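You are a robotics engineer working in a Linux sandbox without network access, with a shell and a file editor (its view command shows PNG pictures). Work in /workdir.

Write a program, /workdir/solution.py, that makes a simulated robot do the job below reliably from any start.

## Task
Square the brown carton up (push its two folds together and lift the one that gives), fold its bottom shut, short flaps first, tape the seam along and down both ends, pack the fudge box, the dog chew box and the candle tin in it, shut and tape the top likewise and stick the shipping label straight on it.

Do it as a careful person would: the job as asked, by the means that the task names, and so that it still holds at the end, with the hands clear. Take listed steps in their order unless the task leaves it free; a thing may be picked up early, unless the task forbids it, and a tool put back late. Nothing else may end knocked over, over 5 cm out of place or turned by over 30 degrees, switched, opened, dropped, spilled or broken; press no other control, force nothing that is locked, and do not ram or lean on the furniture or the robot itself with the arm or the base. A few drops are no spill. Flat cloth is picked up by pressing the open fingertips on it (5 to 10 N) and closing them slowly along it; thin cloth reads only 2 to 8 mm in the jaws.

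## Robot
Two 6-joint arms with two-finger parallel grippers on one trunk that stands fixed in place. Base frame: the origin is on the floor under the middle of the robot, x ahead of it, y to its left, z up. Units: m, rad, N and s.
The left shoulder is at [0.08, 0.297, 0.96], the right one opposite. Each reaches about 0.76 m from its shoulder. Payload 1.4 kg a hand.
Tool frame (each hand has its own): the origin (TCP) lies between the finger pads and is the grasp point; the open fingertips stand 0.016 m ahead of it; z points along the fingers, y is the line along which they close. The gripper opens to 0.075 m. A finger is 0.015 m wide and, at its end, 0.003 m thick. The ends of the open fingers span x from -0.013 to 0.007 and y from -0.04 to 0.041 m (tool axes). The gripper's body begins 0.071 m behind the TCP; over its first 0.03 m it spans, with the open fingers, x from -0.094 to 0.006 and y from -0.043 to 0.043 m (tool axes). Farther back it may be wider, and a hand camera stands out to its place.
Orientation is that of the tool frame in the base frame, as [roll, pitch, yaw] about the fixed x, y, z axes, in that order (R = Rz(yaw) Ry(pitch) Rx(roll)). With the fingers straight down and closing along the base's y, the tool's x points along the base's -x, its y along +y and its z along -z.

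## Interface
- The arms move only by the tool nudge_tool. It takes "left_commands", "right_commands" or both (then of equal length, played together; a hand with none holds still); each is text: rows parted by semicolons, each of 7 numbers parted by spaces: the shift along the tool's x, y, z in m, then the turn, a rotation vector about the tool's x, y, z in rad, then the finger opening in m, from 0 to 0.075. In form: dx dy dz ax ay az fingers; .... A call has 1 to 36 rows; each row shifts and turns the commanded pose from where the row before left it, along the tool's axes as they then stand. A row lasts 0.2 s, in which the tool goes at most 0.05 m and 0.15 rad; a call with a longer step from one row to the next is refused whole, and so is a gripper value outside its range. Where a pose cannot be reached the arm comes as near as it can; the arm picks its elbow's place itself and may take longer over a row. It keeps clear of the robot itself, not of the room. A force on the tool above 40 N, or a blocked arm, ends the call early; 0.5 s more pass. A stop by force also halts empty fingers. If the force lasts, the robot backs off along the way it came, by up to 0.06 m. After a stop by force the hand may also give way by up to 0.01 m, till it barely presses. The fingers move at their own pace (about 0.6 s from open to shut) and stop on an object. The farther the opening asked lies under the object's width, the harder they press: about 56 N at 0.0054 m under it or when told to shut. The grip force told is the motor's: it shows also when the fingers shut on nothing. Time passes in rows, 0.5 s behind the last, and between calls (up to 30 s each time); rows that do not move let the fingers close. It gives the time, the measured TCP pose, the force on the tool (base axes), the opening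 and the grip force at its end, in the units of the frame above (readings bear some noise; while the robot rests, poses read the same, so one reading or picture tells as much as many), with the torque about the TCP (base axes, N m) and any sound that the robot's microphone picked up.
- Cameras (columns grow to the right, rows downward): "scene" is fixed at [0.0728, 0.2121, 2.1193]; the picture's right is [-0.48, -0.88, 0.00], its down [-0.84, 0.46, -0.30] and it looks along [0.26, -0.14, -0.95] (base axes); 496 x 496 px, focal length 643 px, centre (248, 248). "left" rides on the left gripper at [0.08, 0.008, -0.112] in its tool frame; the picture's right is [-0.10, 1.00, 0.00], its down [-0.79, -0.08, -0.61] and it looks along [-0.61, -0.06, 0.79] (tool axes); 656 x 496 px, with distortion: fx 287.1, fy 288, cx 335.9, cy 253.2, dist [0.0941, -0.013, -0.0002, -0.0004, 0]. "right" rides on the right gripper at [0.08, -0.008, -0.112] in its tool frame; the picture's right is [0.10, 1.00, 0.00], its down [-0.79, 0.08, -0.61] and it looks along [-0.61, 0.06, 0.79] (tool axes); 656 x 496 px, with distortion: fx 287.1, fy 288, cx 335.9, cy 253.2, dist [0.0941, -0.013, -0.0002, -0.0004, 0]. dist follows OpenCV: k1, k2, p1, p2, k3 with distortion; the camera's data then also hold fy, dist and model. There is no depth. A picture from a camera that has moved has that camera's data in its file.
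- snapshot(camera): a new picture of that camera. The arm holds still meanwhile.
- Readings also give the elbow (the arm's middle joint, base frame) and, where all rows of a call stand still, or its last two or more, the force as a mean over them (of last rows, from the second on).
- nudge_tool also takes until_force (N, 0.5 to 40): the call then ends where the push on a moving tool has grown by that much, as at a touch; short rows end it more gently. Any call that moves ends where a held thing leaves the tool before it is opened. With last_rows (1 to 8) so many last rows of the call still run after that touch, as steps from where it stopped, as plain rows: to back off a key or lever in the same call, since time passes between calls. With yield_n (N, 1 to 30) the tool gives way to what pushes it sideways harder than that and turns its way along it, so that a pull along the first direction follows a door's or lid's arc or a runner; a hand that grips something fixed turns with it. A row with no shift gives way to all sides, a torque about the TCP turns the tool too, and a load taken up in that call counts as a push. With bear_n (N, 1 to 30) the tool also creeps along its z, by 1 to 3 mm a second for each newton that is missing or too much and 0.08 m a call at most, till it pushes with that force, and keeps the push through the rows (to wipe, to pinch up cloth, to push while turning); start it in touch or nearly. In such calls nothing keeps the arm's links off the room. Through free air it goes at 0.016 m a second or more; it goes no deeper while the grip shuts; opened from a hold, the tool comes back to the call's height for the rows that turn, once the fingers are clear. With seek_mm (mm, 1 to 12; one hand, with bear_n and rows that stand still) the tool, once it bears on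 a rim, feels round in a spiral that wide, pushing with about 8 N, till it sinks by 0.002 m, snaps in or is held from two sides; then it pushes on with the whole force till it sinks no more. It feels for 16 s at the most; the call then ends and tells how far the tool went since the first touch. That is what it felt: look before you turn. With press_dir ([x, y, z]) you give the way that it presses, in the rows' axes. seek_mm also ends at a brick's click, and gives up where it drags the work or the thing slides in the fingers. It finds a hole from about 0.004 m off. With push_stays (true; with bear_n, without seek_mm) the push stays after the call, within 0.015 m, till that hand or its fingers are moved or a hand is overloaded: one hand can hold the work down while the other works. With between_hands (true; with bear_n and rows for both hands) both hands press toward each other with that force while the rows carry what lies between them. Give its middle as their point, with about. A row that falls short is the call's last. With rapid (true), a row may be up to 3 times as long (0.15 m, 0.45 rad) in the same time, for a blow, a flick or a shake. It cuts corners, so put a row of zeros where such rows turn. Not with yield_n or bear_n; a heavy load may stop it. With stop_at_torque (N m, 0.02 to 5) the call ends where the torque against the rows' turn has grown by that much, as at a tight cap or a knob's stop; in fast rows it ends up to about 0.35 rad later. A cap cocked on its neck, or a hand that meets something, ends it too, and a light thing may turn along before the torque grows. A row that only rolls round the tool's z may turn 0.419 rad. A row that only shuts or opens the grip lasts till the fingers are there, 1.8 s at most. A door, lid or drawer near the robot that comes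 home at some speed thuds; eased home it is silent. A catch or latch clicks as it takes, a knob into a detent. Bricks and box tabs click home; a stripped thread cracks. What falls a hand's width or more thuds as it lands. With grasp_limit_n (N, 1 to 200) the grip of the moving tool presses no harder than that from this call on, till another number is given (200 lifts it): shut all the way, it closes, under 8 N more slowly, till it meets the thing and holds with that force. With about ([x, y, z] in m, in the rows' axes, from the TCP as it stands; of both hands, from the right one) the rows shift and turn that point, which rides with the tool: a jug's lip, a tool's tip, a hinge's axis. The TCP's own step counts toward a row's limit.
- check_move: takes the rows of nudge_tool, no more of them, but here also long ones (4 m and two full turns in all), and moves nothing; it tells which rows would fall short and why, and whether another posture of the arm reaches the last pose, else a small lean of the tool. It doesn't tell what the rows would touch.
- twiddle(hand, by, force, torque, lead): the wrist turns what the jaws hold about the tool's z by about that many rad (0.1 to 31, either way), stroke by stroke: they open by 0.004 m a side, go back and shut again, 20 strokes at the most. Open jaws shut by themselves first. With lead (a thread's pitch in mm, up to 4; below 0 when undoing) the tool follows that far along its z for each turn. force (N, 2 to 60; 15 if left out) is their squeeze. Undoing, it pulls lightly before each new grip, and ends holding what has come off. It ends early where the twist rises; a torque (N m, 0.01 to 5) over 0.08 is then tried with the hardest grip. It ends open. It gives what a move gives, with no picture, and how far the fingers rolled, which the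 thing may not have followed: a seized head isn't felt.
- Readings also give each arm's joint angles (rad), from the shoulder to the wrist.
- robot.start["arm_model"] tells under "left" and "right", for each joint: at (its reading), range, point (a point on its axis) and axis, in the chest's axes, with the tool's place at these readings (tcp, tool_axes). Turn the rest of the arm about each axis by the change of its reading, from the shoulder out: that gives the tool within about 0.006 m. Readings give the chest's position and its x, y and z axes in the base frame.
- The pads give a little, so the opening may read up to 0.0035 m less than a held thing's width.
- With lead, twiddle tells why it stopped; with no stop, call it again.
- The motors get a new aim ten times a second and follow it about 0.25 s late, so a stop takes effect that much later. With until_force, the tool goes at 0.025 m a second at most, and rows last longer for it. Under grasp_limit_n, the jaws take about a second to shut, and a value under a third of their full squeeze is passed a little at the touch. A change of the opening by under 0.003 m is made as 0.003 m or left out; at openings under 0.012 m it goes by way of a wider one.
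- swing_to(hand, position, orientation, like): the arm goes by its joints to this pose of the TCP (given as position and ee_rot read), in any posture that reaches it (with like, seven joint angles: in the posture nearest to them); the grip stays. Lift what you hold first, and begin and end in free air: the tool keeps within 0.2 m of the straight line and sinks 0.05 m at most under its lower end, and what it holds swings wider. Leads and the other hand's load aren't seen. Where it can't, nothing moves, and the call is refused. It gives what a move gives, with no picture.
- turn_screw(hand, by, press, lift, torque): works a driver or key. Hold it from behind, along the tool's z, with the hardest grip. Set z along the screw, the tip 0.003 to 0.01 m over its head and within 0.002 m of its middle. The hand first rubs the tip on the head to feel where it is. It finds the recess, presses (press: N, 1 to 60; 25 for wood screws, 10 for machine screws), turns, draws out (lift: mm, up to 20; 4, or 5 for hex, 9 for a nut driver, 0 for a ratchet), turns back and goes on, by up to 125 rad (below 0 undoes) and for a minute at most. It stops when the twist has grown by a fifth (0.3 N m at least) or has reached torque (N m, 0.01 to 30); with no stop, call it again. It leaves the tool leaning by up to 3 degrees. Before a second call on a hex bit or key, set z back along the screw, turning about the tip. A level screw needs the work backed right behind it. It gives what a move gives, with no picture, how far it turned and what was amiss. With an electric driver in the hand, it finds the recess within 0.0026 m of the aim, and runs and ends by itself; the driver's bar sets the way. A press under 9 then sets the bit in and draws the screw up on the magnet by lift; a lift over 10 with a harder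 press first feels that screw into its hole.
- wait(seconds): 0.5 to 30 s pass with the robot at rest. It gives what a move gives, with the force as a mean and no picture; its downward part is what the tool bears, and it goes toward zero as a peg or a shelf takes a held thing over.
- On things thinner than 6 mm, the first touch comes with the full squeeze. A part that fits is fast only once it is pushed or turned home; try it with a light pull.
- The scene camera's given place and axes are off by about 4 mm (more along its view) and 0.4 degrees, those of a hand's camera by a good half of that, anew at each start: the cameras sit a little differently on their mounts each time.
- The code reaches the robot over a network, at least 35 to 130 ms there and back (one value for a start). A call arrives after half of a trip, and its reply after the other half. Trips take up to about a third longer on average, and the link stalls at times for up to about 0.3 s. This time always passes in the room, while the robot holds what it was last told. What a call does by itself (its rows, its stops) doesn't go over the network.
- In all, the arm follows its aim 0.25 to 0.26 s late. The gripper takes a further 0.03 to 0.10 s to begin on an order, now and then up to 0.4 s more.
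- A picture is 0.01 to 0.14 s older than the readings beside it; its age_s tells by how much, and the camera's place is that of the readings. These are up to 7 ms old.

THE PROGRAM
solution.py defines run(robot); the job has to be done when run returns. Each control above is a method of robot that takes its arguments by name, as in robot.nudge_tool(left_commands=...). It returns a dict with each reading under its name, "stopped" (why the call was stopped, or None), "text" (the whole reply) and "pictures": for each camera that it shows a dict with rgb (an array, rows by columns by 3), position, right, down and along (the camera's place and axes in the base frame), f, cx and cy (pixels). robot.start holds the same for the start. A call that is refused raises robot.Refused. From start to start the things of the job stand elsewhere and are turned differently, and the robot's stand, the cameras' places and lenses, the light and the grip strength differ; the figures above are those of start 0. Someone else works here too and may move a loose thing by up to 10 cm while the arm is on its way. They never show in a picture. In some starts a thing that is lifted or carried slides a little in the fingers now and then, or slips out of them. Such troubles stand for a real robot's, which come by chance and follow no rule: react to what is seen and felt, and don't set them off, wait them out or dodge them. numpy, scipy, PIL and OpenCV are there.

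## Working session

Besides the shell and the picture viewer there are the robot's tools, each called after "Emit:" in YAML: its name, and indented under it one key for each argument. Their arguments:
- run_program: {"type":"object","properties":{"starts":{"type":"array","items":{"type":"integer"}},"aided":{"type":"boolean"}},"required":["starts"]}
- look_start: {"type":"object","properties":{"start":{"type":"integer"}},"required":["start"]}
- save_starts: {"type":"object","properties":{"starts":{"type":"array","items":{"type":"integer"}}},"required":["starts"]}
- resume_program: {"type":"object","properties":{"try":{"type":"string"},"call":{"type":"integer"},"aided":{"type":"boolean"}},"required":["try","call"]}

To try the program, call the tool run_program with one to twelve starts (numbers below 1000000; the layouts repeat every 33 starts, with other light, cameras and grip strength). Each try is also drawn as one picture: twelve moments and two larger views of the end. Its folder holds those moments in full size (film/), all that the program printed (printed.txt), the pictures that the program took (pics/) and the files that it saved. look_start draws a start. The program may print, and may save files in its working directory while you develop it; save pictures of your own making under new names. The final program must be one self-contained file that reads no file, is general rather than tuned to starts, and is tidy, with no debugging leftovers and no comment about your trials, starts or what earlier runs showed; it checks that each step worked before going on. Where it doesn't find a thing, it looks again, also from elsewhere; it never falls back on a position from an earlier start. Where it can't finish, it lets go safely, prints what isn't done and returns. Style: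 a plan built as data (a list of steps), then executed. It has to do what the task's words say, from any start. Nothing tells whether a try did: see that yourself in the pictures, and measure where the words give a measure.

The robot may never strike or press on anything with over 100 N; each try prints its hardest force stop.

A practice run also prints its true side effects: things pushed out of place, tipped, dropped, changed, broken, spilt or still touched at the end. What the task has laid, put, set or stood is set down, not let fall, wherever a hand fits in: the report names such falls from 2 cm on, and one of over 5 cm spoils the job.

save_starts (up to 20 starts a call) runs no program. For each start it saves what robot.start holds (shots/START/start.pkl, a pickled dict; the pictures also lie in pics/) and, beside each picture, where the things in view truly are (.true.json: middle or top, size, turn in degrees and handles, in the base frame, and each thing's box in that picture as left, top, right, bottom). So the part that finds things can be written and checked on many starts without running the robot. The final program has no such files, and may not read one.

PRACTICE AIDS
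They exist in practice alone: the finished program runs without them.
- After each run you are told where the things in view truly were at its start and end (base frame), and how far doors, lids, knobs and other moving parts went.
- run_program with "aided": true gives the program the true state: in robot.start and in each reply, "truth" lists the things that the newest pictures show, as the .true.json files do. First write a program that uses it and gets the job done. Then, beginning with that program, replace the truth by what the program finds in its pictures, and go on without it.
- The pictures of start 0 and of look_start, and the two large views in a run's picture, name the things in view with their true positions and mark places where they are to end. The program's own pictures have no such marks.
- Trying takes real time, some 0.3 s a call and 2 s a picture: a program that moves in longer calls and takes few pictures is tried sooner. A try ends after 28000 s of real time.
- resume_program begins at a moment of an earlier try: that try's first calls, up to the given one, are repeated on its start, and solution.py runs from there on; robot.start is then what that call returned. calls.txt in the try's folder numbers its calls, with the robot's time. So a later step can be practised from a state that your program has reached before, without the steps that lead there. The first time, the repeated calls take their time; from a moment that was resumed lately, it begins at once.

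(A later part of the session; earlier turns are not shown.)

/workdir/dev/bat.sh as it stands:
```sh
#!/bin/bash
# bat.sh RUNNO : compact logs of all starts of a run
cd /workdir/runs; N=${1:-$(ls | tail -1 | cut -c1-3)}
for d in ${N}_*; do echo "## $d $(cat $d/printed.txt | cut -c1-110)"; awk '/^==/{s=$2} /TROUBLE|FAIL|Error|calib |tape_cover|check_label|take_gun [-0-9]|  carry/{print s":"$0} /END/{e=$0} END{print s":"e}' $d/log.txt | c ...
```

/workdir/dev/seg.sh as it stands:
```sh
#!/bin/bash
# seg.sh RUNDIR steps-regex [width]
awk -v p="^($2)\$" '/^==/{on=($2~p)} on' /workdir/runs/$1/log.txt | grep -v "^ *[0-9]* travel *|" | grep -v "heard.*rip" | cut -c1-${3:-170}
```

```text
truly, parts that move: brown carton back bottom flap turns from 90 (shut) to 0 (open) degrees: 0 at the start, -7.3 to 11.8 on the way, -0 at the end; brown carton left bottom flap turns from 90 (shut) to 0 (open) degrees: 0 at the start, 0 to 110.4 on the way, 65.1 at the end; brown carton front bottom flap turns from 90 (shut) to 0 (open) degrees: 0 at the start, -1.4 to 25.9 on the way, 2 at the end; brown carton right bottom flap turns from 90 (shut) to 0 (open) degrees: -0 at the start, -0 to 115.4 on the way, 64.8 at the end; brown carton left wall turns from 90 (shut) to 0 (open) degrees: 2 at the start, 2 to 134.8 on the way, 91.5 at the end; brown carton back wall turns from 90 (shut) to 0 (open) degrees: 178 at the start, 45.2 to 178 on the way, 88.5 at the end; brown carton left top flap turns from 90 (shut) to 0 (open) degrees: 0 at the start, -1.8 to 0 on the way, -1.2 at the end; brown carton back top flap turns from 90 (shut) to 0 (open) degrees: 0 at the start, 0 to 13.3 on the way, 1.2 at the end
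Stopped, since the far flap is not between the right fingers. Not done: fold the long bottom flaps; press them flat; turn the carton for taping; tape the bottom; turn the carton back; turn the carton over; pack the fudge box; pack the dog chew box; pack the candle tin; fold the short top flaps; fold the long top flaps; press them flat; turn the carton for taping; tape the top; put the tape gun back; stick the label on; clear the hands.

start 8: the program ran to its end; ended at 205 s after 119 calls; force stops 0; side effects: none; picture: runs/093_start8/film.png
truly, at the start (base frame, m): brown carton middle [0.396, -0.039, 0.75], turned -78.0 degrees; fudge box middle [0.289, 0.183, 0.766], turned -113.0 degrees; brown carton inside top [0.353, -0.048, 0.836], turned -78.0 degrees; dog chew box middle [0.428, 0.235, 0.768], turned 55.0 degrees; candle tin middle [0.312, -0.407, 0.768], turned -90.0 degrees; shipping label middle [0.541, 0.208, 0.823], turned -90.0 degrees; brown carton front bottom flap middle [0.304, -0.059, 0.75], turned to 0.0 degrees (shut 90.0, open 0.0); brown carton left bottom flap middle [0.301, -0.023, 0.757], turned to 0.0 degrees (shut 90.0, open 0.0); brown carton back bottom flap middle [0.34, -0.225, 0.76], turned to 0.0 degrees (shut 90.0, open 0.0); brown carton left wall middle [0.389, -0.005, 0.757], turned to 2.0 degrees (shut 90.0, open 0.0); brown carton back wall middle [0.432, -0.205, 0.76], turned to 178.0 degrees (shut 90.0, open 0.0); grey packing board middle [0.447, -0.142, 0.744], turned -90.0 degrees; brown carton right bottom flap middle [0.351, -0.258, 0.753], turned to -0.0 degrees (shut 90.0, open 0.0); brown carton front top flap middle [0.488, -0.02, 0.75], turned to 0.0 degrees (shut 90.0, open 0.0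); brown carton left top flap middle [0.477, 0.014, 0.757], turned to 0.0 degrees (shut 90.0, open 0.0); brown carton back top flap middle [0.523, -0.186, 0.76], turned to 0.0 degrees (shut 90.0, open 0.0)
truly, at the end (base frame, m): brown carton middle [0.41, -0.153, 0.884], turned -4.0 degrees; fudge box middle [0.324, 0.241, 0.766], turned -144.0 degrees; candle tin middle [0.312, -0.407, 0.768], turned -90.0 degrees; brown carton front bottom flap middle [0.41, -0.152, 0.978], turned to 1.5 degrees (shut 90.0, open 0.0); brown carton back bottom flap middle [0.512, -0.012, 0.978], turned to -1.2 degrees (shut 90.0, open 0.0); brown carton left bottom flap middle [0.34, -0.074, 0.974], turned to -0.1 degrees (shut 90.0, open 0.0); brown carton back wall middle [0.512, -0.013, 0.884], turned to 123.4 degrees (shut 90.0, open 0.0); brown carton right bottom flap middle [0.582, -0.091, 0.974], turned to 1.3 degrees (shut 90.0, open 0.0); brown carton left wall middle [0.34, -0.074, 0.884], turned to 56.6 degrees (shut 90.0, open 0.0); brown carton right wall middle [0.583, -0.091, 0.884], turned to 56.6 degrees (shut 90.0, open 0.0); brown carton front top flap middle [0.41, -0.153, 0.791], turned to -0.5 degrees (shut 90.0, open 0.0); brown carton back top flap middle [0.512, -0.013, 0.791], turned to 0.2 degrees (shut 90.0, open 0.0); brown carton left top flap middle [0.34, -0.074, 0.795], turned to 0.0 degrees (shut 90.0, open 0.0); grey packing board middle [0.447, -0.143, 0.744], turned -90.0 degrees; brown carton right top flap middle [0.583, -0.092, 0.795], turned to 0.0 degrees (shut 90.0, open 0.0); red tape gun middle [0.436, -0.518, 0.777], turned 10.0 degrees
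truly, parts that move: brown carton front bottom flap turns from 90 (shut) to 0 (open) degrees: 0 at the start, -0.8 to 2.2 on the way, 1.5 at the end; brown carton left bottom flap turns from 90 (shut) to 0 (open) degrees: 0 at the start, -0.7 to 1.8 on the way, -0.1 at the end; brown carton back bottom flap turns from 90 (shut) to 0 (open) degrees: 0 at the start, -6.8 to 11.9 on the way, -1.2 at the end; brown carton left wall turns from 90 (shut) to 0 (open) degrees: 2 at the start, 2 to 130.6 on the way, 56.6 at the end; brown carton back wall turns from 90 (shut) to 0 (open) degrees: 178 at the start, 49.4 to 178 on the way, 123.4 at the end; brown carton right bottom flap turns from 90 (shut) to 0 (open) degrees: -0 at the start, -0 to 2 on the way, 1.3 at the end; brown carton front top flap turns from 90 (shut) to 0 (open) degrees: 0 at the start, -0.8 to 0.7 on the way, -0.5 at the end; brown carton left top flap turns from 90 (shut) to 0 (open) degrees: 0 at the start, 0 to 0 on the way, 0 at the end
Stopped, since the carton is not as expected. Not done: fold the short bottom flaps; fold the long bottom flaps; press them flat; turn the carton for taping; tape the bottom; turn the carton back; turn the carton over; pack the fudge box; pack the dog chew box; pack the candle tin; fold the short top flaps; fold the long top flaps; press them flat; turn the carton for taping; tape the top; put the tape gun back; stick the label on; clear the hands.

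start 9: the program ran to its end; ended at 1049 s after 504 calls; force stops 0; side effects: none; picture: runs/093_start9/film.png
truly, at the start (base frame, m): brown carton middle [0.473, 0.115, 0.75], turned -89.0 degrees; fudge box middle [0.345, 0.295, 0.766], turned 89.0 degrees; brown carton inside top [0.428, 0.114, 0.836], turned -89.0 degrees; dog chew box middle [0.443, 0.304, 0.768], turned -97.0 degrees; candle tin middle [0.368, -0.237, 0.768], turned -89.0 degrees; shipping label middle [0.589, 0.382, 0.823], turned -89.0 degrees; brown carton back bottom flap middle [0.382, -0.057, 0.76], turned to 0.0 degrees (shut 90.0, open 0.0); brown carton left bottom flap middle [0.383, 0.148, 0.757], turned to 0.0 degrees (shut 90.0, open 0.0); brown carton front bottom flap middle [0.379, 0.113, 0.75], turned to 0.0 degrees (shut 90.0, open 0.0); brown carton back wall middle [0.476, -0.055, 0.76], turned to 178.0 degrees (shut 90.0, open 0.0); brown carton left wall middle [0.473, 0.15, 0.757], turned to 2.0 degrees (shut 90.0, open 0.0); grey packing board middle [0.499, 0.03, 0.744], turned -89.0 degrees; brown carton back top flap middle [0.57, -0.054, 0.76], turned to 0.0 degrees (shut 90.0, open 0.0); brown carton left top flap middle [0.562, 0.151, 0.757], turned to 0.0 degrees (shut 90.0, open 0.0); brown carton front top flap middle [0.567, 0.116, 0.75], turned to 0.0 degrees (shut 90.0, open 0.0); label feeder middle [0.615, 0.382, 0.785], turned -89.0 degrees
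truly, at the end (base frame, m): brown carton middle [0.48, -0.033, 0.8], turned -36.0 degrees; shipping label middle [0.46, -0.077, 0.853], turned -126.0 degrees; brown carton back top flap middle [0.405, -0.14, 0.851], turned to 90.1 degrees (shut 90.0, open 0.0); brown carton back wall middle [0.379, -0.175, 0.8], turned to 91.0 degrees (shut 90.0, open 0.0); red tape gun middle [0.496, -0.344, 0.777], turned 11.0 degrees; brown carton right top flap middle [0.492, -0.151, 0.847], turned to 89.9 degrees (shut 90.0, open 0.0)
truly, parts that move: brown carton back bottom flap turns from 90 (shut) to 0 (open) degrees: 0 at the start, -7.4 to 90.3 on the way, 90 at the end; brown carton left bottom flap turns from 90 (shut) to 0 (open) degrees: 0 at the start, 0 to 112 on the way, 89.7 at the end; brown carton front bottom flap turns from 90 (shut) to 0 (open) degrees: 0 at the start, -2.5 to 90.3 on the way, 90 at the end; brown carton back wall turns from 90 (shut) to 0 (open) degrees: 178 at the start, 49.3 to 178 on the way, 91 at the end; brown carton left wall turns from 90 (shut) to 0 (open) degrees: 2 at the start, 2 to 130.7 on the way, 89 at the end; brown carton back top flap turns from 90 (shut) to 0 (open) degrees: 0 at the start, -1 to 90.3 on the way, 90.1 at the end; brown carton left top flap turns from 90 (shut) to 0 (open) degrees: 0 at the start, -1.5 to 111.8 on the way, 89.9 at the end; brown carton front top flap turns from 90 (shut) to 0 (open) degrees: 0 at the start, -4 to 90.3 on the way, 90.2 at the end
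The carton is packed, taped and labelled.

start 10: the program ran to its end; ended at 794 s after 377 calls; force stops 0; side effects: none; picture: runs/093_start10/film.png
truly, at the start (base frame, m): brown carton middle [0.525, 0.045, 0.75], turned -90.0 degrees; fudge box middle [0.41, 0.29, 0.766], turned -86.0 degrees; brown carton inside top [0.48, 0.045, 0.836], turned -90.0 degrees; dog chew box middle [0.523, 0.312, 0.768], turned 0.0 degrees; candle tin middle [0.415, -0.305, 0.768], turned -90.0 degrees; shipping label middle [0.645, 0.31, 0.823], turned -90.0 degrees; brown carton back bottom flap middle [0.431, -0.125, 0.76], turned to 0.0 degrees (shut 90.0, open 0.0); brown carton left bottom flap middle [0.435, 0.08, 0.757], turned to 0.0 degrees (shut 90.0, open 0.0); brown carton front bottom flap middle [0.431, 0.045, 0.75], turned to 0.0 degrees (shut 90.0, open 0.0); brown carton right bottom flap middle [0.435, -0.16, 0.753], turned to -0.0 degrees (shut 90.0, open 0.0); brown carton left wall middle [0.525, 0.08, 0.757], turned to 2.0 degrees (shut 90.0, open 0.0); brown carton back wall middle [0.525, -0.125, 0.76], turned to 178.0 degrees (shut 90.0, open 0.0); grey packing board middle [0.55, -0.04, 0.744], turned -90.0 degrees; brown carton left top flap middle [0.615, 0.08, 0.757], turned to 0.0 degrees (shut 90.0, open 0.0); label feeder middle [0.671, 0.31, 0.785], turned -90.0 degrees; brown carton front top flap middle [0.619, 0.045, 0.75], turned to 0.0 degrees (shut 90.0, open 0.0)
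truly, at the end (base frame, m): brown carton middle [0.51, -0.036, 0.8], turned -38.0 degrees; shipping label middle [0.484, -0.075, 0.853], turned -128.0 degrees; brown carton back wall middle [0.407, -0.176, 0.8], turned to 91.9 degrees (shut 90.0, open 0.0); brown carton back top flap middle [0.434, -0.142, 0.851], turned to 90.1 degrees (shut 90.0, open 0.0); red tape gun middle [0.537, -0.414, 0.777], turned 12.0 degrees; brown carton right top flap middle [0.52, -0.156, 0.847], turned to 89.9 degrees (shut 90.0, open 0.0)
truly, parts that move: brown carton back bottom flap turns from 90 (shut) to 0 (open) degrees: 0 at the start, -7.5 to 90.3 on the way, 90 at the end; brown carton left bottom flap turns from 90 (shut) to 0 (open) degrees: 0 at the start, 0 to 112.2 on the way, 89.7 at the end; brown carton front bottom flap turns from 90 (shut) to 0 (open) degrees: 0 at the start, -0.8 to 90.3 on the way, 90 at the end; brown carton right bottom flap turns from 90 (shut) to 0 (open) degrees: -0 at the start, -0 to 117.6 on the way, 89.7 at the end; brown carton left wall turns from 90 (shut) to 0 (open) degrees: 2 at the start, 2 to 135 on the way, 88.1 at the end; brown carton back wall turns from 90 (shut) to 0 (open) degrees: 178 at the start, 45 to 178 on the way, 91.9 at the end; brown carton left top flap turns from 90 (shut) to 0 (open) degrees: 0 at the start, -0.7 to 110.5 on the way, 89.9 at the end; brown carton front top flap turns from 90 (shut) to 0 (open) degrees: 0 at the start, -3.2 to 90.3 on the way, 90.2 at the end
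The carton is packed, taped and labelled.

start 12: the program ran to its end; ended at 233 s after 127 calls; force stops 0; side effects: none; picture: runs/093_start12/film.png
truly, at the start (base frame, m): brown carton middle [0.524, -0.083, 0.75], turned -89.0 degrees; fudge box middle [0.391, 0.12, 0.766], turned -80.0 degrees; brown carton inside top [0.479, -0.084, 0.836], turned -89.0 degrees; dog chew box middle [0.523, 0.186, 0.768], turned 40.0 degrees; candle tin middle [0.419, -0.435, 0.768], turned -89.0 degrees; shipping label middle [0.64, 0.183, 0.823], turned -89.0 degrees; brown carton front bottom flap middle [0.43, -0.085, 0.75], turned to 0.0 degrees (shut 90.0, open 0.0); brown carton left bottom flap middle [0.433, -0.049, 0.757], turned to 0.0 degrees (shut 90.0, open 0.0); brown carton back bottom flap middle [0.432, -0.254, 0.76], turned to 0.0 degrees (shut 90.0, open 0.0); brown carton left wall middle [0.523, -0.048, 0.757], turned to 2.0 degrees (shut 90.0, open 0.0); brown carton back wall middle [0.526, -0.253, 0.76], turned to 178.0 degrees (shut 90.0, open 0.0); grey packing board middle [0.55, -0.168, 0.744], turned -89.0 degrees
truly, at the end (base frame, m): brown carton middle [0.424, -0.161, 0.884], turned 30.0 degrees; fudge box middle [0.406, 0.187, 0.766], turned -80.0 degrees; brown carton inside top [0.38, -0.085, 0.929], turned 30.0 degrees; dog chew box middle [0.521, 0.204, 0.768], turned 40.0 degrees; candle tin middle [0.419, -0.435, 0.768], turned -89.0 degrees; shipping label middle [0.64, 0.183, 0.823], turned -89.0 degrees; brown carton left bottom flap middle [0.342, -0.137, 0.974], turned to 0.5 degrees (shut 90.0, open 0.0); brown carton back bottom flap middle [0.47, 0.007, 0.978], turned to -1.2 degrees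 (shut 90.0, open 0.0); brown carton front bottom flap middle [0.424, -0.16, 0.978], turned to 0.9 degrees (shut 90.0, open 0.0); brown carton left wall middle [0.341, -0.137, 0.884], turned to 43.5 degrees (shut 90.0, open 0.0); brown carton right bottom flap middle [0.552, -0.018, 0.974], turned to 1.2 degrees (shut 90.0, open 0.0); brown carton back wall middle [0.47, 0.006, 0.884], turned to 136.5 degrees (shut 90.0, open 0.0); brown carton right wall middle [0.553, -0.018, 0.884], turned to 43.5 degrees (shut 90.0, open 0.0); brown carton left top flap middle [0.341, -0.137, 0.795], turned to 0.0 degrees (shut 90.0, open 0.0); brown carton back top flap middle [0.47, 0.006, 0.791], turned to -0.1 degrees (shut 90.0, open 0.0); brown carton front top flap middle [0.424, -0.161, 0.791], turned to -0.8 degrees (shut 90.0, open 0.0)
truly, parts that move: brown carton front bottom flap turns from 90 (shut) to 0 (open) degrees: 0 at the start, -3.6 to 0.9 on the way, 0.9 at the end; brown carton left bottom flap turns from 90 (shut) to 0 (open) degrees: 0 at the start, 0 to 5.5 on the way, 0.5 at the end; brown carton back bottom flap turns from 90 (shut) to 0 (open) degrees: 0 at the start, -7.2 to 11.3 on the way, -1.2 at the end; brown carton left wall turns from 90 (shut) to 0 (open) degrees: 2 at the start, 2 to 131.1 on the way, 43.5 at the end; brown carton back wall turns from 90 (shut) to 0 (open) degrees: 178 at the start, 48.9 to 178 on the way, 136.5 at the end; brown carton left top flap turns from 90 (shut) to 0 (open) degrees: 0 at the start, 0 to 0 on the way, 0 at the end; brown carton front top flap turns from 90 (shut) to 0 (open) degrees: 0 at the start, -4.6 to 0.4 on the way, -0.8 at the end; brown carton back top flap turns from 90 (shut) to 0 (open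) degrees: 0 at the start, -11.1 to 1.9 on the way, -0.1 at the end
Stopped, since a move was cut short: row 16 (row 16: the arm would meet the other arm; short by 0.004 m and 0.035 rad). Not done: fold the short bottom flaps; fold the long bottom flaps; press them flat; turn the carton for taping; tape the bottom; turn the carton back; turn the carton over; pack the fudge box; pack the dog chew box; pack the candle tin; fold the short top flaps; fold the long top flaps; press them flat; turn the carton for taping; tape the top; put the tape gun back; stick the label on; clear the hands.

start 13: the program ran to its end; ended at 844 s after 399 calls; force stops 0; side effects: none; picture: runs/093_start13/film.png
truly, at the start (base frame, m): brown carton middle [0.47, 0.069, 0.75], turned -91.0 degrees; fudge box middle [0.358, 0.315, 0.766], turned -87.0 degrees; brown carton inside top [0.426, 0.069, 0.836], turned -91.0 degrees; dog chew box middle [0.482, 0.276, 0.768], turned -87.0 degrees; candle tin middle [0.357, -0.28, 0.768], turned -91.0 degrees; shipping label middle [0.593, 0.333, 0.823], turned -91.0 degrees; brown carton back bottom flap middle [0.375, -0.1, 0.76], turned to 0.0 degrees (shut 90.0, open 0.0); brown carton left bottom flap middle [0.381, 0.105, 0.757], turned to 0.0 degrees (shut 90.0, open 0.0); brown carton front bottom flap middle [0.377, 0.07, 0.75], turned to 0.0 degrees (shut 90.0, open 0.0); brown carton back wall middle [0.469, -0.101, 0.76], turned to 178.0 degrees (shut 90.0, open 0.0); brown carton left wall middle [0.471, 0.104, 0.757], turned to 2.0 degrees (shut 90.0, open 0.0); grey packing board middle [0.495, -0.016, 0.744], turned -91.0 degrees; brown carton left top flap middle [0.561, 0.103, 0.757],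 turned to 0.0 degrees (shut 90.0, open 0.0); brown carton back top flap middle [0.563, -0.102, 0.76], turned to 0.0 degrees (shut 90.0, open 0.0); label feeder middle [0.619, 0.332, 0.785], turned -91.0 degrees; brown carton front top flap middle [0.564, 0.068, 0.75], turned to 0.0 degrees (shut 90.0, open 0.0)
truly, at the end (base frame, m): brown carton middle [0.489, -0.038, 0.8], turned -38.0 degrees; shipping label middle [0.46, -0.079, 0.853], turned -128.0 degrees; red tape gun middle [0.48, -0.391, 0.777], turned 10.0 degrees; brown carton back top flap middle [0.41, -0.143, 0.851], turned to 90.2 degrees (shut 90.0, open 0.0); brown carton back wall middle [0.384, -0.177, 0.8], turned to 91.1 degrees (shut 90.0, open 0.0); brown carton right top flap middle [0.498, -0.157, 0.847], turned to 89.9 degrees (shut 90.0, open 0.0)
truly, parts that move: brown carton back bottom flap turns from 90 (shut) to 0 (open) degrees: 0 at the start, -7.4 to 90.3 on the way, 90 at the end; brown carton left bottom flap turns from 90 (shut) to 0 (open) degrees: 0 at the start, 0 to 112.2 on the way, 89.7 at the end; brown carton front bottom flap turns from 90 (shut) to 0 (open) degrees: 0 at the start, -1.4 to 90.3 on the way, 90 at the end; brown carton back wall turns from 90 (shut) to 0 (open) degrees: 178 at the start, 46.9 to 178 on the way, 91.1 at the end; brown carton left wall turns from 90 (shut) to 0 (open) degrees: 2 at the start, 2 to 133.1 on the way, 88.9 at the end; brown carton left top flap turns from 90 (shut) to 0 (open) degrees: 0 at the start, 0 to 110.1 on the way, 89.9 at the end; brown carton back top flap turns from 90 (shut) to 0 (open) degrees: 0 at the start, -1.1 to 90.3 on the way, 90.2 at the end; brown carton front top flap turns from 90 (shut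) to 0 (open) degrees: 0 at the start, -1.5 to 90.3 on the way, 90.2 at the end
The carton is packed, taped and labelled.

start 14: the program ran to its end; ended at 745 s after 384 calls; force stops 6, the hardest at 40 N; side effects: none; picture: runs/093_start14/film.png
truly, at the start (base frame, m): brown carton middle [0.425, -0.055, 0.75], turned -90.0 degrees; fudge box middle [0.307, 0.233, 0.766], turned -120.0 degrees; brown carton inside top [0.38, -0.055, 0.836], turned -90.0 degrees; dog chew box middle [0.426, 0.133, 0.768], turned -128.0 degrees; candle tin middle [0.391, -0.38, 0.768], turned -90.0 degrees; shipping label middle [0.545, 0.21, 0.823], turned -90.0 degrees; brown carton left bottom flap middle [0.335, -0.02, 0.757], turned to 0.0 degrees (shut 90.0, open 0.0); brown carton back bottom flap middle [0.331, -0.225, 0.76], turned to 0.0 degrees (shut 90.0, open 0.0); brown carton front bottom flap middle [0.331, -0.055, 0.75], turned to 0.0 degrees (shut 90.0, open 0.0); brown carton left wall middle [0.425, -0.02, 0.757], turned to 2.0 degrees (shut 90.0, open 0.0); brown carton back wall middle [0.425, -0.225, 0.76], turned to 178.0 degrees (shut 90.0, open 0.0); grey packing board middle [0.45, -0.14, 0.744], turned -90.0 degrees; brown carton left top flap middle [0.515, -0.02, 0.757], turned to 0.0 degrees (shut 90.0, open 0.0); label feeder middle [0.571, 0.21, 0.785], turned -90.0 degrees; brown carton back top flap middle [0.519, -0.225, 0.76], turned to 0.0 degrees (shut 90.0, open 0.0); brown carton front top flap middle [0.519, -0.055, 0.75], turned to 0.0 degrees (shut 90.0, open 0.0)
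truly, at the end (base frame, m): brown carton middle [0.488, -0.041, 0.8], turned -37.0 degrees; fudge box middle [0.504, -0.116, 0.773], turned 140.0 degrees; dog chew box middle [0.46, -0.17, 0.775], turned 143.0 degrees; shipping label middle [0.545, 0.21, 0.823], turned -90.0 degrees; brown carton left top flap middle [0.374, -0.063, 0.849], turned to 88.1 degrees (shut 90.0, open 0.0); brown carton front top flap middle [0.467, -0.068, 0.877], turned to 52.6 degrees (shut 90.0, open 0.0); brown carton left wall middle [0.34, -0.037, 0.8], turned to 89.0 degrees (shut 90.0, open 0.0); brown carton back top flap middle [0.405, -0.153, 0.877], turned to 52.6 degrees (shut 90.0, open 0.0); brown carton right top flap middle [0.498, -0.159, 0.849], turned to 88.1 degrees (shut 90.0, open 0.0); brown carton right wall middle [0.533, -0.185, 0.8], turned to 89.0 degrees (shut 90.0, open 0.0); red tape gun middle [0.545, -0.529, 0.795], turned 116.0 degrees; brown carton back wall middle [0.385, -0.181, 0.8], turned to 91.0 degrees (shut 90.0, open 0.0); brown carton left bottom flap middle [0.374, -0.063, 0.753], turned to 89.7 degrees (shut 90.0, open 0.0); brown carton front bottom flap middle [0.462, -0.076, 0.75], turned to 90.0 degrees (shut 90.0, open 0.0); grey packing board middle [0.45, -0.141, 0.744], turned -90.0 degrees; label feeder middle [0.571, 0.21, 0.785], turned -90.0 degrees
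truly, parts that move: brown carton left bottom flap turns from 90 (shut) to 0 (open) degrees: 0 at the start, 0 to 112.2 on the way, 89.7 at the end; brown carton back bottom flap turns from 90 (shut) to 0 (open) degrees: 0 at the start, -6.8 to 90.3 on the way, 90 at the end; brown carton front bottom flap turns from 90 (shut) to 0 (open) degrees: 0 at the start, -2.3 to 90.3 on the way, 90 at the end; brown carton left wall turns from 90 (shut) to 0 (open) degrees: 2 at the start, 2 to 130.8 on the way, 89 at the end; brown carton back wall turns from 90 (shut) to 0 (open) degrees: 178 at the start, 49.2 to 178 on the way, 91 at the end; brown carton left top flap turns from 90 (shut) to 0 (open) degrees: 0 at the start, 0 to 111.9 on the way, 88.1 at the end; brown carton back top flap turns from 90 (shut) to 0 (open) degrees: 0 at the start, -1.2 to 90.3 on the way, 52.6 at the end; brown carton front top flap turns from 90 (shut) to 0 (open) degrees: 0 at the start, -9.3 to 90.3 on the way, 52.6 at the end
Stopped, since the tape gun is not to be seen. Not done: tape the top; put the tape gun back; stick the label on; clear the hands.
```

```bash
cd /workdir; dev/bat.sh
```

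```text
## 093_start10 The carton is packed, taped and labelled.
0:  calib 517,-41,0 542,-40,0 mis 1,3,2,2,4,3,2,3,1,3,3,3,2,1 sup 9,9,10,9,9,7,9,9,5,8,9,8,9,9 gauge -8,-1,0
9:  carry tape gun 522,-420,53
9:  take_gun -3,1,-4,3,-30,5 s0.67
9:  tape_cover [1. 1. 1.]
19:  take_gun -1,1,-4,4,-24,8 s0.74
19:  tape_cover [1. 1. 1.]
20:  carry tape gun 531,-417,11
21:  check_label 474,-75,142 s0.75
22:   377 END t794 cpu0
## 093_start12 Stopped, since a move was cut short: row 16 (row 16: the arm would meet the other arm; short by 0.004 m and 0.
0:  calib 514,-163,1 539,-163,1 mis 1,4,2,3,3,3,3,2,2,4,3,3,2,1 sup 10,9,9,9,9,8,9,9,5,8,8,9,9,10 gauge -11,5,0
1:  carry fudge box 392,195,100
1:  carry dog chew box 511,217,41
5:  TROUBLE the short flaps jam
5:  TROUBLE the short flaps jam
5:  TROUBLE a move was cut short: row 16 (row 16: the arm would meet the other arm; short by 0.004 m and 0.035 rad)
5:   127 END t233 cpu3
## 093_start13 The carton is packed, taped and labelled.
0:  calib 465,-15,-1 490,-16,-1 mis 1,2,2,2,3,3,3,3,1,3,3,3,2,1 sup 9,9,10,8,9,7,9,9,9,7,9,9,9,9 gauge -4,1,0
1:  carry dog chew box 477,365,93
1:  carry candle tin 344,-313,0
6:  TROUBLE the far flap is not between the right fingers
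9:  carry tape gun 482,-396,56
9:  take_gun 0,0,-1,3,-12,4 s0.73
9:  tape_cover [1. 1. 1.]
19:  take_gun 0,1,0,3,-12,5 s0.70
19:  tape_cover [1. 1. 1.]
20:  carry tape gun 472,-392,9
21:  check_label 453,-76,142 s0.62
22:   399 END t844 cpu0
## 093_start14 Stopped, since the tape gun is not to be seen. Not done: tape the top; put the tape gun back; stick the label 
0:  calib 416,-137,0 441,-137,0 mis 1,3,2,2,3,2,2,2,2,4,3,2,3,1 sup 9,8,9,9,9,7,9,9,5,8,8,8,9,9 gauge -9,3,0
1:  carry dog chew box 421,223,-8
1:  carry candle tin 361,-397,0
9:  carry tape gun 420,-517,36
9:  take_gun -1,1,-4,3,-29,11 s0.83
9:  tape_cover [1. 1. 1.]
19:  TROUBLE a move was cut short: stopped in row 33 (right hand): the held thing left the tool; the commanded pose is now the measured one
19:  #35 tap FAIL 535,-537,105 s0.26 d1.2 err -1,-10,-11
19:  #36 tap FAIL 121,-309,144 s0.00 d44721.4 err -414,217,28
19:  #37 tap FAIL 489,-89,304 s0.00 d44721.4 err -46,437,8
19:  #38 tap FAIL 45,-585,120 s0.00 d44721.4 err -490,-59,4
19:  #39 tap FAIL 501,103,232 s0.00 d44721.4 err -34,629,-64
19:  #40 tap FAIL -55,-421,120 s0.00 d44721.4 err -590,105,4
19:  #41 tap FAIL 537,-537,103 s0.22 d2.1 err 1,-10,-13
19:  #42 tap FAIL -55,-421,120 s0.00 d44721.4 err -590,105,4
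19:  #43 tap FAIL 722,-86,110 s0.00 d44721.4 err 187,440,-6
19:  #44 tap FAIL 45,-585,120 s0.00 d44721.4 err -490,-59,4
19:  #45 tap FAIL 841,-154,161 s0.00 d44721.4 err 306,372,45
19:  #46 tap FAIL 101,-269,200 s0.00 d44721.4 err -434,257,84
19:  #47 tap FAIL 512,-544,125 s0.02 d31622.8 err -23,-18,9
19:  #48 tap FAIL 129,-297,160 s0.00 d44721.4 err -406,229,44
19:  TROUBLE the tape gun is not to be seen
19:  TROUBLE a move was cut short: stopped in row 9 (right hand): the force on the tool passed its limit at 40 N (the readings are from after the stop); the commanded pos
19:  TROUBLE a move was cut short: stopped in row 5 (right hand): the force on the tool passed its limit at 40 N (the readings are from after the stop); the commanded pos
19:  TROUBLE a move was cut short: stopped in row 4 (right hand): the force on the tool passed its limit at 40 N (the readings are from after the stop); the commanded pos
19:  #50 tap FAIL 535,-536,106 s0.24 d1.4 err 0,-9,-10
19:  #51 tap FAIL 121,-309,144 s0.00 d44721.4 err -414,217,28
19:  #52 tap FAIL 637,211,352 s0.00 d44721.4 err 102,737,56
19:  #53 tap FAIL 45,-585,120 s0.00 d44721.4 err -490,-59,4
19:  #54 tap FAIL 501,103,232 s0.00 d44721.4 err -34,629,-64
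19:  #55 tap FAIL -55,-421,120 s0.00 d44721.4 err -590,105,4
19:  #56 tap FAIL 556,-548,93 s0.33 d2.4 err 20,-22,-23
19:  #57 tap FAIL -55,-421,120 s0.00 d44721.4 err -590,105,4
19:  #58 tap FAIL 714,-83,110 s0.00 d44721.4 err 179,443,-6
19:  #59 tap FAIL 45,-585,120 s0.00 d44721.4 err -490,-59,4
19:  #60 tap FAIL 936,-154,176 s0.00 d44721.4 err 401,372,60
19:  #61 tap FAIL 101,-269,200 s0.00 d44721.4 err -434,257,84
19:  #62 tap FAIL 502,-530,124 s0.16 d26.9 err -33,-4,8
19:  #63 tap FAIL 129,-297,160 s0.00 d44721.4 err -406,229,44
19:  TROUBLE the tape gun is not to be seen
19:  TROUBLE a move was cut short: stopped in row 8 (right hand): the force on the tool passed its limit at 40 N (the readings are from after the stop); the commanded pos
19:  TROUBLE a move was cut short: stopped in row 4 (right hand): the force on the tool passed its limit at 40 N (the readings are from after the stop); the commanded pos
19:  TROUBLE a move was cut short: stopped in row 4 (right hand): the force on the tool passed its limit at 40 N (the readings are from after the stop); the commanded pos
19:   384 END t745 cpu9
## 093_start2 Stopped, since row 15 steps farther than a row can; nothing moved. Not done: fold the short bottom flaps; fold
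0:  calib 533,-27,3 450,-40,0 mis 2,4,94,4,3,4,4,2,6,5,1,4,2,2 sup 8,7,6,5,7,6,7,7,5,5,6,7,7,8 gauge 0,2,0
1:  carry candle tin 349,-340,0
5:  #11 carton FAIL 437,-78,-60,123,60,4,60,4 s0.23 d0.8 err 1,5,-137,68,58,4,59,6
5:  #12 carton FAIL 410,-85,-35,105,60,0,60,-7 s0.13 d1.3 err -26,-2,-111,50,58,0,59,-6
5:  #13 carton FAIL 449,-58,-5,86,60,1,60,-5 s0.05 d1.8 err 13,25,-81,31,58,1,59,-4
5:  TROUBLE the carton is not as expected
5:   126 END t212 cpu4
## 093_start33 Stopped, since a move was cut short: row 1 (row 1: the arm can't take that pose from this posture; short by 0.
0:  calib 462,-58,0 488,-58,0 mis 1,3,2,3,3,4,3,3,3,4,2,4,2,1 sup 9,9,9,7,9,8,9,9,6,7,9,8,8,9 gauge -13,6,-1
1:  carry dog chew box 425,302,20
7:  TROUBLE a move was cut short: row 1 (row 1: the arm can't take that pose from this posture; short by 0.0 m and 0.122 rad)
7:  TROUBLE a move was cut short: row 1 (row 1: the arm can't take that pose from this posture; short by 0.0 m and 0.122 rad)
7:  TROUBLE a move was cut short: row 1 (row 1: the arm can't take that pose from this posture; short by 0.0 m and 0.105 rad)
7:   141 END t273 cpu2
## 093_start4 The carton is packed, taped and labelled.
0:  calib 434,-33,0 458,-33,0 mis 1,3,2,3,3,4,2,3,1,4,3,4,2,1 sup 10,9,9,9,8,8,9,9,9,7,8,9,9,10 gauge 6,1,-1
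1:  carry dog chew box 437,327,171
9:  carry tape gun 439,-413,51
9:  take_gun -1,1,-4,3,-39,11 s0.79
9:  tape_cover [1. 1. 1.]
19:  take_gun -1,2,-5,4,-47,11 s0.79
19:  tape_cover [1. 1. 1.]
20:  carry tape gun 449,-409,10
21:  #37 shi FAIL 516,323,-3 s0.34 d0.8 err -37,5,-3
21:  check_label 453,-70,141 s0.67
22:   377 END t778 cpu0
## 093_start40 Stopped, since the far flap is not between the right fingers. Not done: fold the long bottom flaps; press them
0:  calib 519,-39,0 543,-39,0 mis 1,3,2,2,3,2,2,2,3,2,4,3,2,1 sup 10,9,10,9,9,8,9,9,9,9,9,9,9,10 gauge -6,1,0
1:  TROUBLE the dog chew box is not where it was put
1:  carry dog chew box 502,341,83
1:  carry candle tin 404,-320,0
6:  TROUBLE the far flap is not between the right fingers
6:  TROUBLE the far flap is not between the right fingers
6:  #18 carton FAIL 629,171,-73,82,60,-8,61,-3 s0.08 d9.4 err 60,-74,-93,-9,-6,-10,-4,-3
6:  #19 carton FAIL 574,162,-5,126,60,3,61,-10 s0.13 d3.7 err 82,-37,-27,35,-6,1,-4,-10
6:  #20 carton FAIL 650,116,-37,67,60,-8,59,-2 s0.06 d4.6 err 24,-53,-53,-25,-5,-10,-5,-2
6:  TROUBLE the carton is not as expected
6:   160 END t300 cpu3
## 093_start5 The carton is packed, taped and labelled.
0:  calib 369,-26,1 394,-26,1 mis 1,4,4,3,4,3,2,3,2,4,3,4,2,1 sup 10,9,9,7,9,8,9,9,8,7,8,9,9,10 gauge -9,3,0
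1:  carry dog chew box 366,353,164
9:  carry tape gun 382,-427,47
9:  take_gun 1,0,-4,2,-19,5 s0.80
9:  tape_cover [1. 1. 1.]
10:  TROUBLE a move was cut short: row 1 (row 1: the arm can't take that pose from this posture; short by 0.0 m and 0.122 rad)
12:  TROUBLE the fudge box is not between the fingers
19:  take_gun -1,0,-5,3,-29,10 s0.78
19:  tape_cover [1. 1. 1.]
20:  carry tape gun 391,-402,11
21:  check_label 433,-74,144 s0.67
22:   400 END t820 cpu0
## 093_start6 Stopped, since a move was cut short: row 10 (row 10: the arm would meet the other arm; short by 0.01 m and 0.0
0:  calib 459,-130,-1 484,-130,-1 mis 1,3,3,1,4,3,3,3,2,4,3,2,2,1 sup 9,8,9,9,9,7,9,9,6,7,8,9,8,9 gauge -10,0,-1
1:  carry fudge box 368,211,72
1:  carry dog chew box 468,270,134
5:  TROUBLE the short flaps jam
5:  TROUBLE the short flaps jam
5:  TROUBLE a move was cut short: row 10 (row 10: the arm would meet the other arm; short by 0.01 m and 0.07 rad)
5:   127 END t237 cpu3
## 093_start8 Stopped, since the carton is not as expected. Not done: fold the short bottom flaps; fold the long bottom flap
0:  calib 405,-115,12 438,-133,0 mis 1,3,7,3,6,2,3,2,2,3,4,3,2,1 sup 9,8,6,9,8,7,8,8,5,7,8,8,7,9 gauge -9,7,0
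1:  carry fudge box 317,247,37
5:  #11 carton FAIL 454,-76,-47,121,54,0,60,4 s0.28 d0.8 err 1,2,-134,64,55,-1,58,5
5:  #12 carton FAIL 438,-64,-37,108,60,0,59,-12 s0.28 d0.9 err -14,14,-124,51,60,-1,58,-11
5:  #13 carton FAIL 479,-56,-23,85,60,0,60,2 s0.14 d2.2 err 26,22,-109,28,60,-2,59,4
5:  TROUBLE the carton is not as expected
5:  #14 carton FAIL 452,-77,-46,118,60,2,60,4 s0.28 d0.9 err -1,2,-133,62,60,0,58,5
5:  #15 carton FAIL 438,-64,-37,108,60,0,59,2 s0.25 d1.0 err -15,14,-123,51,60,-1,58,3
5:  #16 carton FAIL 454,-78,-48,121,60,5,68,4 s0.26 d0.6 err 2,0,-134,65,60,3,67,5
5:  TROUBLE the carton is not as expected
5:   119 END t205 cpu3
## 093_start9 The carton is packed, taped and labelled.
0:  calib 475,27,0 500,27,0 mis 1,3,2,2,3,4,2,3,2,5,3,4,3,1 sup 9,9,7,8,9,8,9,9,9,7,9,8,9,9 gauge 0,-3,-1
1:  carry fudge box 378,366,58
1:  carry dog chew box 477,407,82
1:  carry candle tin 362,-314,0
2:  TROUBLE a move was cut short: stopped in row 2 (right hand): the arm was blocked (hand on something outside); the commanded pose is now the measured one
2:  TROUBLE a move was cut short: stopped in row 2 (right hand): the arm was blocked (hand on something outside); the commanded pose is now the measured one
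2:  #15 carton FAIL 519,16,11 s0.22 d0.6 err 1,5,1
9:  carry tape gun 482,-393,55
9:  take_gun 2,1,2,3,1,7 s0.90
9:  tape_cover [1. 1. 1.]
19:  TROUBLE a move was cut short: stopped in row 5 (right hand): the held thing left the tool; the commanded pose is now the measured one
19:  take_gun 1,1,1,3,-9,5 s0.88
19:  tape_cover [1. 1. 1.]
20:  carry tape gun 491,-348,10
21:  TROUBLE the label does not lie straight on the carton
21:  check_label 456,-76,144 s0.54
22:   504 END t1049 cpu0
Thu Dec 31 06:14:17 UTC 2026
```

```bash
cd /workdir
for s in 2 6 8 12 33 4 13; do echo "# $s"; dev/seg.sh 093_start$s "2|3|4|5" 150 | grep -E "^==|overbe C.*W=|#[0-9]+ carton|fold_s|stand_.*W=" | grep -v "^==" | head -13; done
```

```text
# 2
  #8 carton 438,-67,1 s0.49 d0.6 err -2,3,0
   64 overbe C[484,-120,756 y-89 t3] W=131 |r e1,-18,4 w0 z878
   66 overbe C[484,-113,750 y-89 t0] ft=1 W=85 |r e-1,1,2 w0 z932
  #9 carton 484,-114,1,85 s0.53 d0.4 err 1,-3,1,1
   75 stand_ C[447,-97,790 y-90 t18] bb=-8 W=82 |r e-1,-2,-7 w3 z994
   77 stand_ C[349,-69,884 y-90 t90] bb=12 bt=2 W=86 |r e-11,0,8 w3 z985
  #10 carton 427,-73,2,84,1,4,10,-1 s0.41 d0.5 err 2,-1,1,-2,1,3,10,-2
   85 fold_s |l e-1,1,4 w60 z1001 |r e0,0,6 w60 z1002
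   86 fold_s C[350,-107,884 y-12 t90] bb=-1 lb=2 rb=2 bt=0 ft=0 W=34 |l e-3,1,7 w60 z970 |r e6,-4,6 w60 z968
   87 fold_s C[351,-97,884 y-9 t90] bb=-2 fb=-1 rb=3 ft=-1 W=26 |l e3,-7,22 w60 z915 |r e8,3,15 w60 z909
   88 fold_s C[373,-142,884 y-13 t90] bb=-1 fb=0 rb=1 ft=0 W=55 |l e0,1,-5 w60 z1017 |r e0,0,0 w60 z1022
  #11 carton FAIL 437,-78,-60,123,60,4,60,4 s0.23 d0.8 err 1,5,-137,68,58,4,59,6
  #12 carton FAIL 410,-85,-35,105,60,0,60,-7 s0.13 d1.3 err -26,-2,-111,50,58,0,59,-6
# 6
  #9 carton 459,-131,-1 s0.74 d0.4 err 0,-1,0
   64 overbe C[488,-151,751 y-90 t0] W=95 |l e3,6,-4 w0 z752 |r e0,-5,-2 w0 z908
   65 overbe C[491,-161,755 y-89 t3] W=130 |r e2,-17,5 w0 z879
   67 overbe C[490,-159,750 y-89 t0] W=83 |r e1,-2,1 w0 z931
  #10 carton 483,-163,1,86 s0.57 d0.4 err 3,-4,0,2
   76 stand_ C[449,-136,792 y-91 t19] bb=-7 W=79 |r e-1,-3,-10 w3 z991
   78 stand_ C[359,-58,885 y-89 t90] bb=11 W=82 |r e-9,4,3 w3 z979
  #11 carton 430,-70,2,81,11,0,2,-2 s0.60 d0.5 err 2,-1,1,-1,11,0,2,-3
   86 fold_s |l e1,1,5 w60 z1002 |r e2,-1,2 w60 z999
   87 fold_s C[331,-71,884 y-30 t90] bb=-2 fb=-2 lb=4 rb=3 W=29 |l e-5,-1,18 w60 z981 |r e3,-6,0 w60 z962
   88 fold_s C[337,-62,884 y-25 t91] bb=-5 lb=0 rb=2 bt=-8 ft=-4 W=16 |l e-4,-27,80 w60 z976 |r e11,7,28 w60 z921
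   89 fold_s C[337,-103,884 y-34 t90] bb=-2 lb=1 bt=1 ft=1 W=51 |l e-1,-1,-4 w60 z1018 |r e1,0,-1 w60 z1020
  #12 carton 413,-79,55,53,11,1,5,-2 s0.61 d0.5 err 4,-2,0,2,10,3,3,0
# 8
  #7 carton 405,-117,12 s0.65 d0.5 err 0,-2,0
   55 overbe C[488,-157,750 y-77 t0] W=94 |l e-1,6,-6 w0 z750 |r e2,-3,-1 w0 z908
   56 overbe C[493,-165,754 y-76 t2] W=128 |r e6,-16,5 w0 z879
   58 overbe C[491,-163,750 y-76 t0] W=80 |r e-3,0,1 w0 z930
  #8 carton 484,-159,14,80 s0.53 d0.4 err 2,-3,0,0
   66 overbe C[493,-169,750 y-76 t0] W=96 |l e0,3,0 w0 z757 |r e0,-2,-2 w0 z907
   67 overbe C[500,-179,753 y-74 t1] W=130 |r e8,-17,5 w0 z879
   69 overbe C[498,-173,750 y-74 t0] W=84 |r e0,2,-3 w0 z927
  #9 carton 491,-170,16,84 s0.59 d0.4 err 2,-4,0,0
   78 stand_ C[449,-159,792 y-76 t19] bb=-7 W=79 |r e-3,-2,-8 w3 z992
   80 stand_ C[363,-61,885 y-90 t90] bb=12 bt=1 W=84 |r e-7,5,7 w3 z983
   81 stand_ C[355,-61,884 y-90 t90] bb=1 W=83 |r e-2,3,4 w40 z981
  #10 carton 432,-67,0,83,9,0,4,3 s0.59 d0.5 err 1,-4,0,0,9,0,4,2
# 12
  #9 carton 514,-164,1 s0.69 d0.4 err 0,-1,0
   64 overbe C[493,-189,752 y-88 t1] W=95 |l e3,6,-3 w0 z754 |r e0,-5,-1 w0 z908
   65 overbe C[500,-198,755 y-85 t2] W=131 |r e2,-15,6 w0 z880
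   67 overbe C[499,-197,750 y-85 t0] W=84 |r e-2,2,1 w0 z931
  #10 carton 489,-196,5,85 s0.59 d0.4 err 2,-4,-1,1
   76 stand_ C[459,-172,791 y-87 t19] bb=-7 W=79 |r e0,-1,-8 w3 z993
   78 stand_ C[373,-59,884 y-89 t90] bb=11 bt=2 W=82 |r e-15,4,8 w3 z985
  #11 carton 441,-67,1,82,9,2,8,-2 s0.42 d0.5 err 2,-2,0,0,9,1,8,-2
   86 fold_s |l e2,-1,-3 w60 z994 |r e-1,-2,4 w60 z1001
   87 fold_s C[346,-71,884 y-32 t90] bb=-3 fb=-4 lb=6 rb=4 bt=0 W=31 |l e-4,0,18 w60 z981 |r e0,-7,-2 w60 z960
   88 fold_s C[352,-65,884 y-25 t91] bb=-4 fb=-2 lb=2 bt=-11 ft=-5 W=18 |l e-4,-27,80 w60 z976 |r e4,3,13 w60 z907
   89 fold_s C[356,-101,884 y-35 t90] bb=-1 fb=-1 lb=1 rb=2 bt=1 W=51 |l e2,-1,-5 w60 z1017 |r e0,1,0 w60 z1022
  #12 carton 428,-73,55,53,3,1,2,-2 s0.65 d0.4 err 1,-1,0,2,1,3,0,0
# 33
  #7 carton 462,-59,1 s0.75 d0.4 err 0,0,0
   56 overbe C[491,-126,756 y-90 t3] W=131 |r e1,-16,3 w0 z877
   58 overbe C[491,-120,750 y-89 t0] W=85 |r e0,0,1 w0 z931
  #8 carton 482,-117,1,86 s0.58 d0.4 err 4,-2,0,1
   67 stand_ C[455,-105,792 y-91 t18] bb=-7 W=82 |r e-2,-4,-7 w3 z994
   69 stand_ C[361,-69,884 y-90 t90] bb=12 bt=2 W=86 |r e-12,3,6 w3 z982
   70 stand_ C[354,-69,884 y-89 t90] bb=1 bt=1 W=85 |r e-5,2,3 w40 z979
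  #9 carton 429,-72,1,85,0,1,1,-1 s0.65 d0.3 err 3,-3,1,-1,0,0,1,-2
   77 fold_s |l e1,1,5 w60 z1003 |r e8,-3,1 w60 z997
   78 fold_s C[351,-78,884 y-85 t90] bb=-3 fb=-2 lb=49 rb=53 |l e4,13,13 w60 z976 |r e4,-14,8 w60 z970
   79 fold_s C[351,-79,884 y-85 t90] bb=-2 lb=112 rb=117 W=88 |l e5,-8,18 w60 z912 |r e-1,9,12 w60 z906
   80 fold_s lb=58 rb=60 |l e0,1,-5 w60 z1017 |r e2,-1,-1 w60 z1021
  #10 carton 426,-70,5,88,61,-1,62,-3 s0.75 d0.4 err 3,-2,1,0,3,1,2,-1
# 4
  #7 carton 431,-33,0 s0.69 d0.4 err -2,0,0
   56 overbe C[475,-123,756 y-88 t3] W=133 |r e0,-16,3 w0 z877
   58 overbe C[475,-119,750 y-88 t0] G[445,-410,777 y11 t0] W=89 |r e-1,1,-2 w0 z928
  #8 carton 481,-122,1,90 s0.60 d0.4 err 1,-4,0,1
   67 stand_ C[439,-104,789 y-89 t17] bb=-8 W=88 |r e-1,-2,-7 w3 z994
   69 stand_ C[341,-81,884 y-89 t90] bb=12 bt=3 W=90 |r e-12,1,12 w3 z988
   70 stand_ C[331,-82,884 y-87 t90] bb=1 bt=1 W=89 |r e-2,1,-3 w40 z973
  #9 carton 422,-82,1,90,-1,3,2,-2 s0.55 d0.4 err 0,-4,-1,1,-1,3,2,-2
   77 fold_s |l e0,1,4 w60 z1001 |r e0,-1,4 w60 z1000
   78 fold_s lb=57 rb=58 |l e3,10,8 w60 z970 |r e5,-14,3 w60 z965
   79 fold_s lb=112 rb=118 |l e4,-10,19 w60 z913 |r e1,10,11 w60 z904
   80 fold_s lb=57 rb=61 |l e0,0,-5 w60 z1017 |r e1,1,-6 w60 z1016
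  #10 carton 424,-80,2,89,56,2,65,1 s0.56 d0.5 err 3,-2,0,0,-1,2,3,0
# 13
  #9 carton 464,-16,-1 s0.75 d0.4 err -1,0,0
   65 overbe C[490,-125,757 y-93 t3] W=133 |r e2,-18,2 w0 z876
   67 overbe C[490,-119,750 y-93 t0] W=89 |r e0,1,-4 w0 z926
  #10 carton 488,-122,-4,90 s0.58 d0.4 err 2,-3,0,2
   76 stand_ C[452,-101,792 y-94 t18] bb=-7 W=87 |r e-1,-1,-7 w3 z994
   78 stand_ C[354,-78,884 y-90 t90] bb=12 bt=2 W=89 |r e-10,2,4 w3 z980
  #11 carton 430,-81,1,88,10,1,4,0 s0.62 d0.4 err 1,-3,0,0,10,0,4,-1
   86 fold_s |l e1,2,2 w60 z1000 |r e2,-1,2 w60 z999
   87 fold_s C[347,-81,884 y-88 t90] lb=55 rb=58 |l e4,10,8 w60 z971 |r e6,-12,4 w60 z966
   88 fold_s lb=112 rb=117 |l e6,-9,18 w60 z912 |r e2,8,13 w60 z907
   89 fold_s lb=58 rb=60 W=88 |l e0,0,-5 w60 z1017 |r e0,0,-1 w60 z1021
  #12 carton 430,-79,2,88,61,1,63,1 s0.51 d0.5 err 2,1,0,-1,3,0,3,0
```

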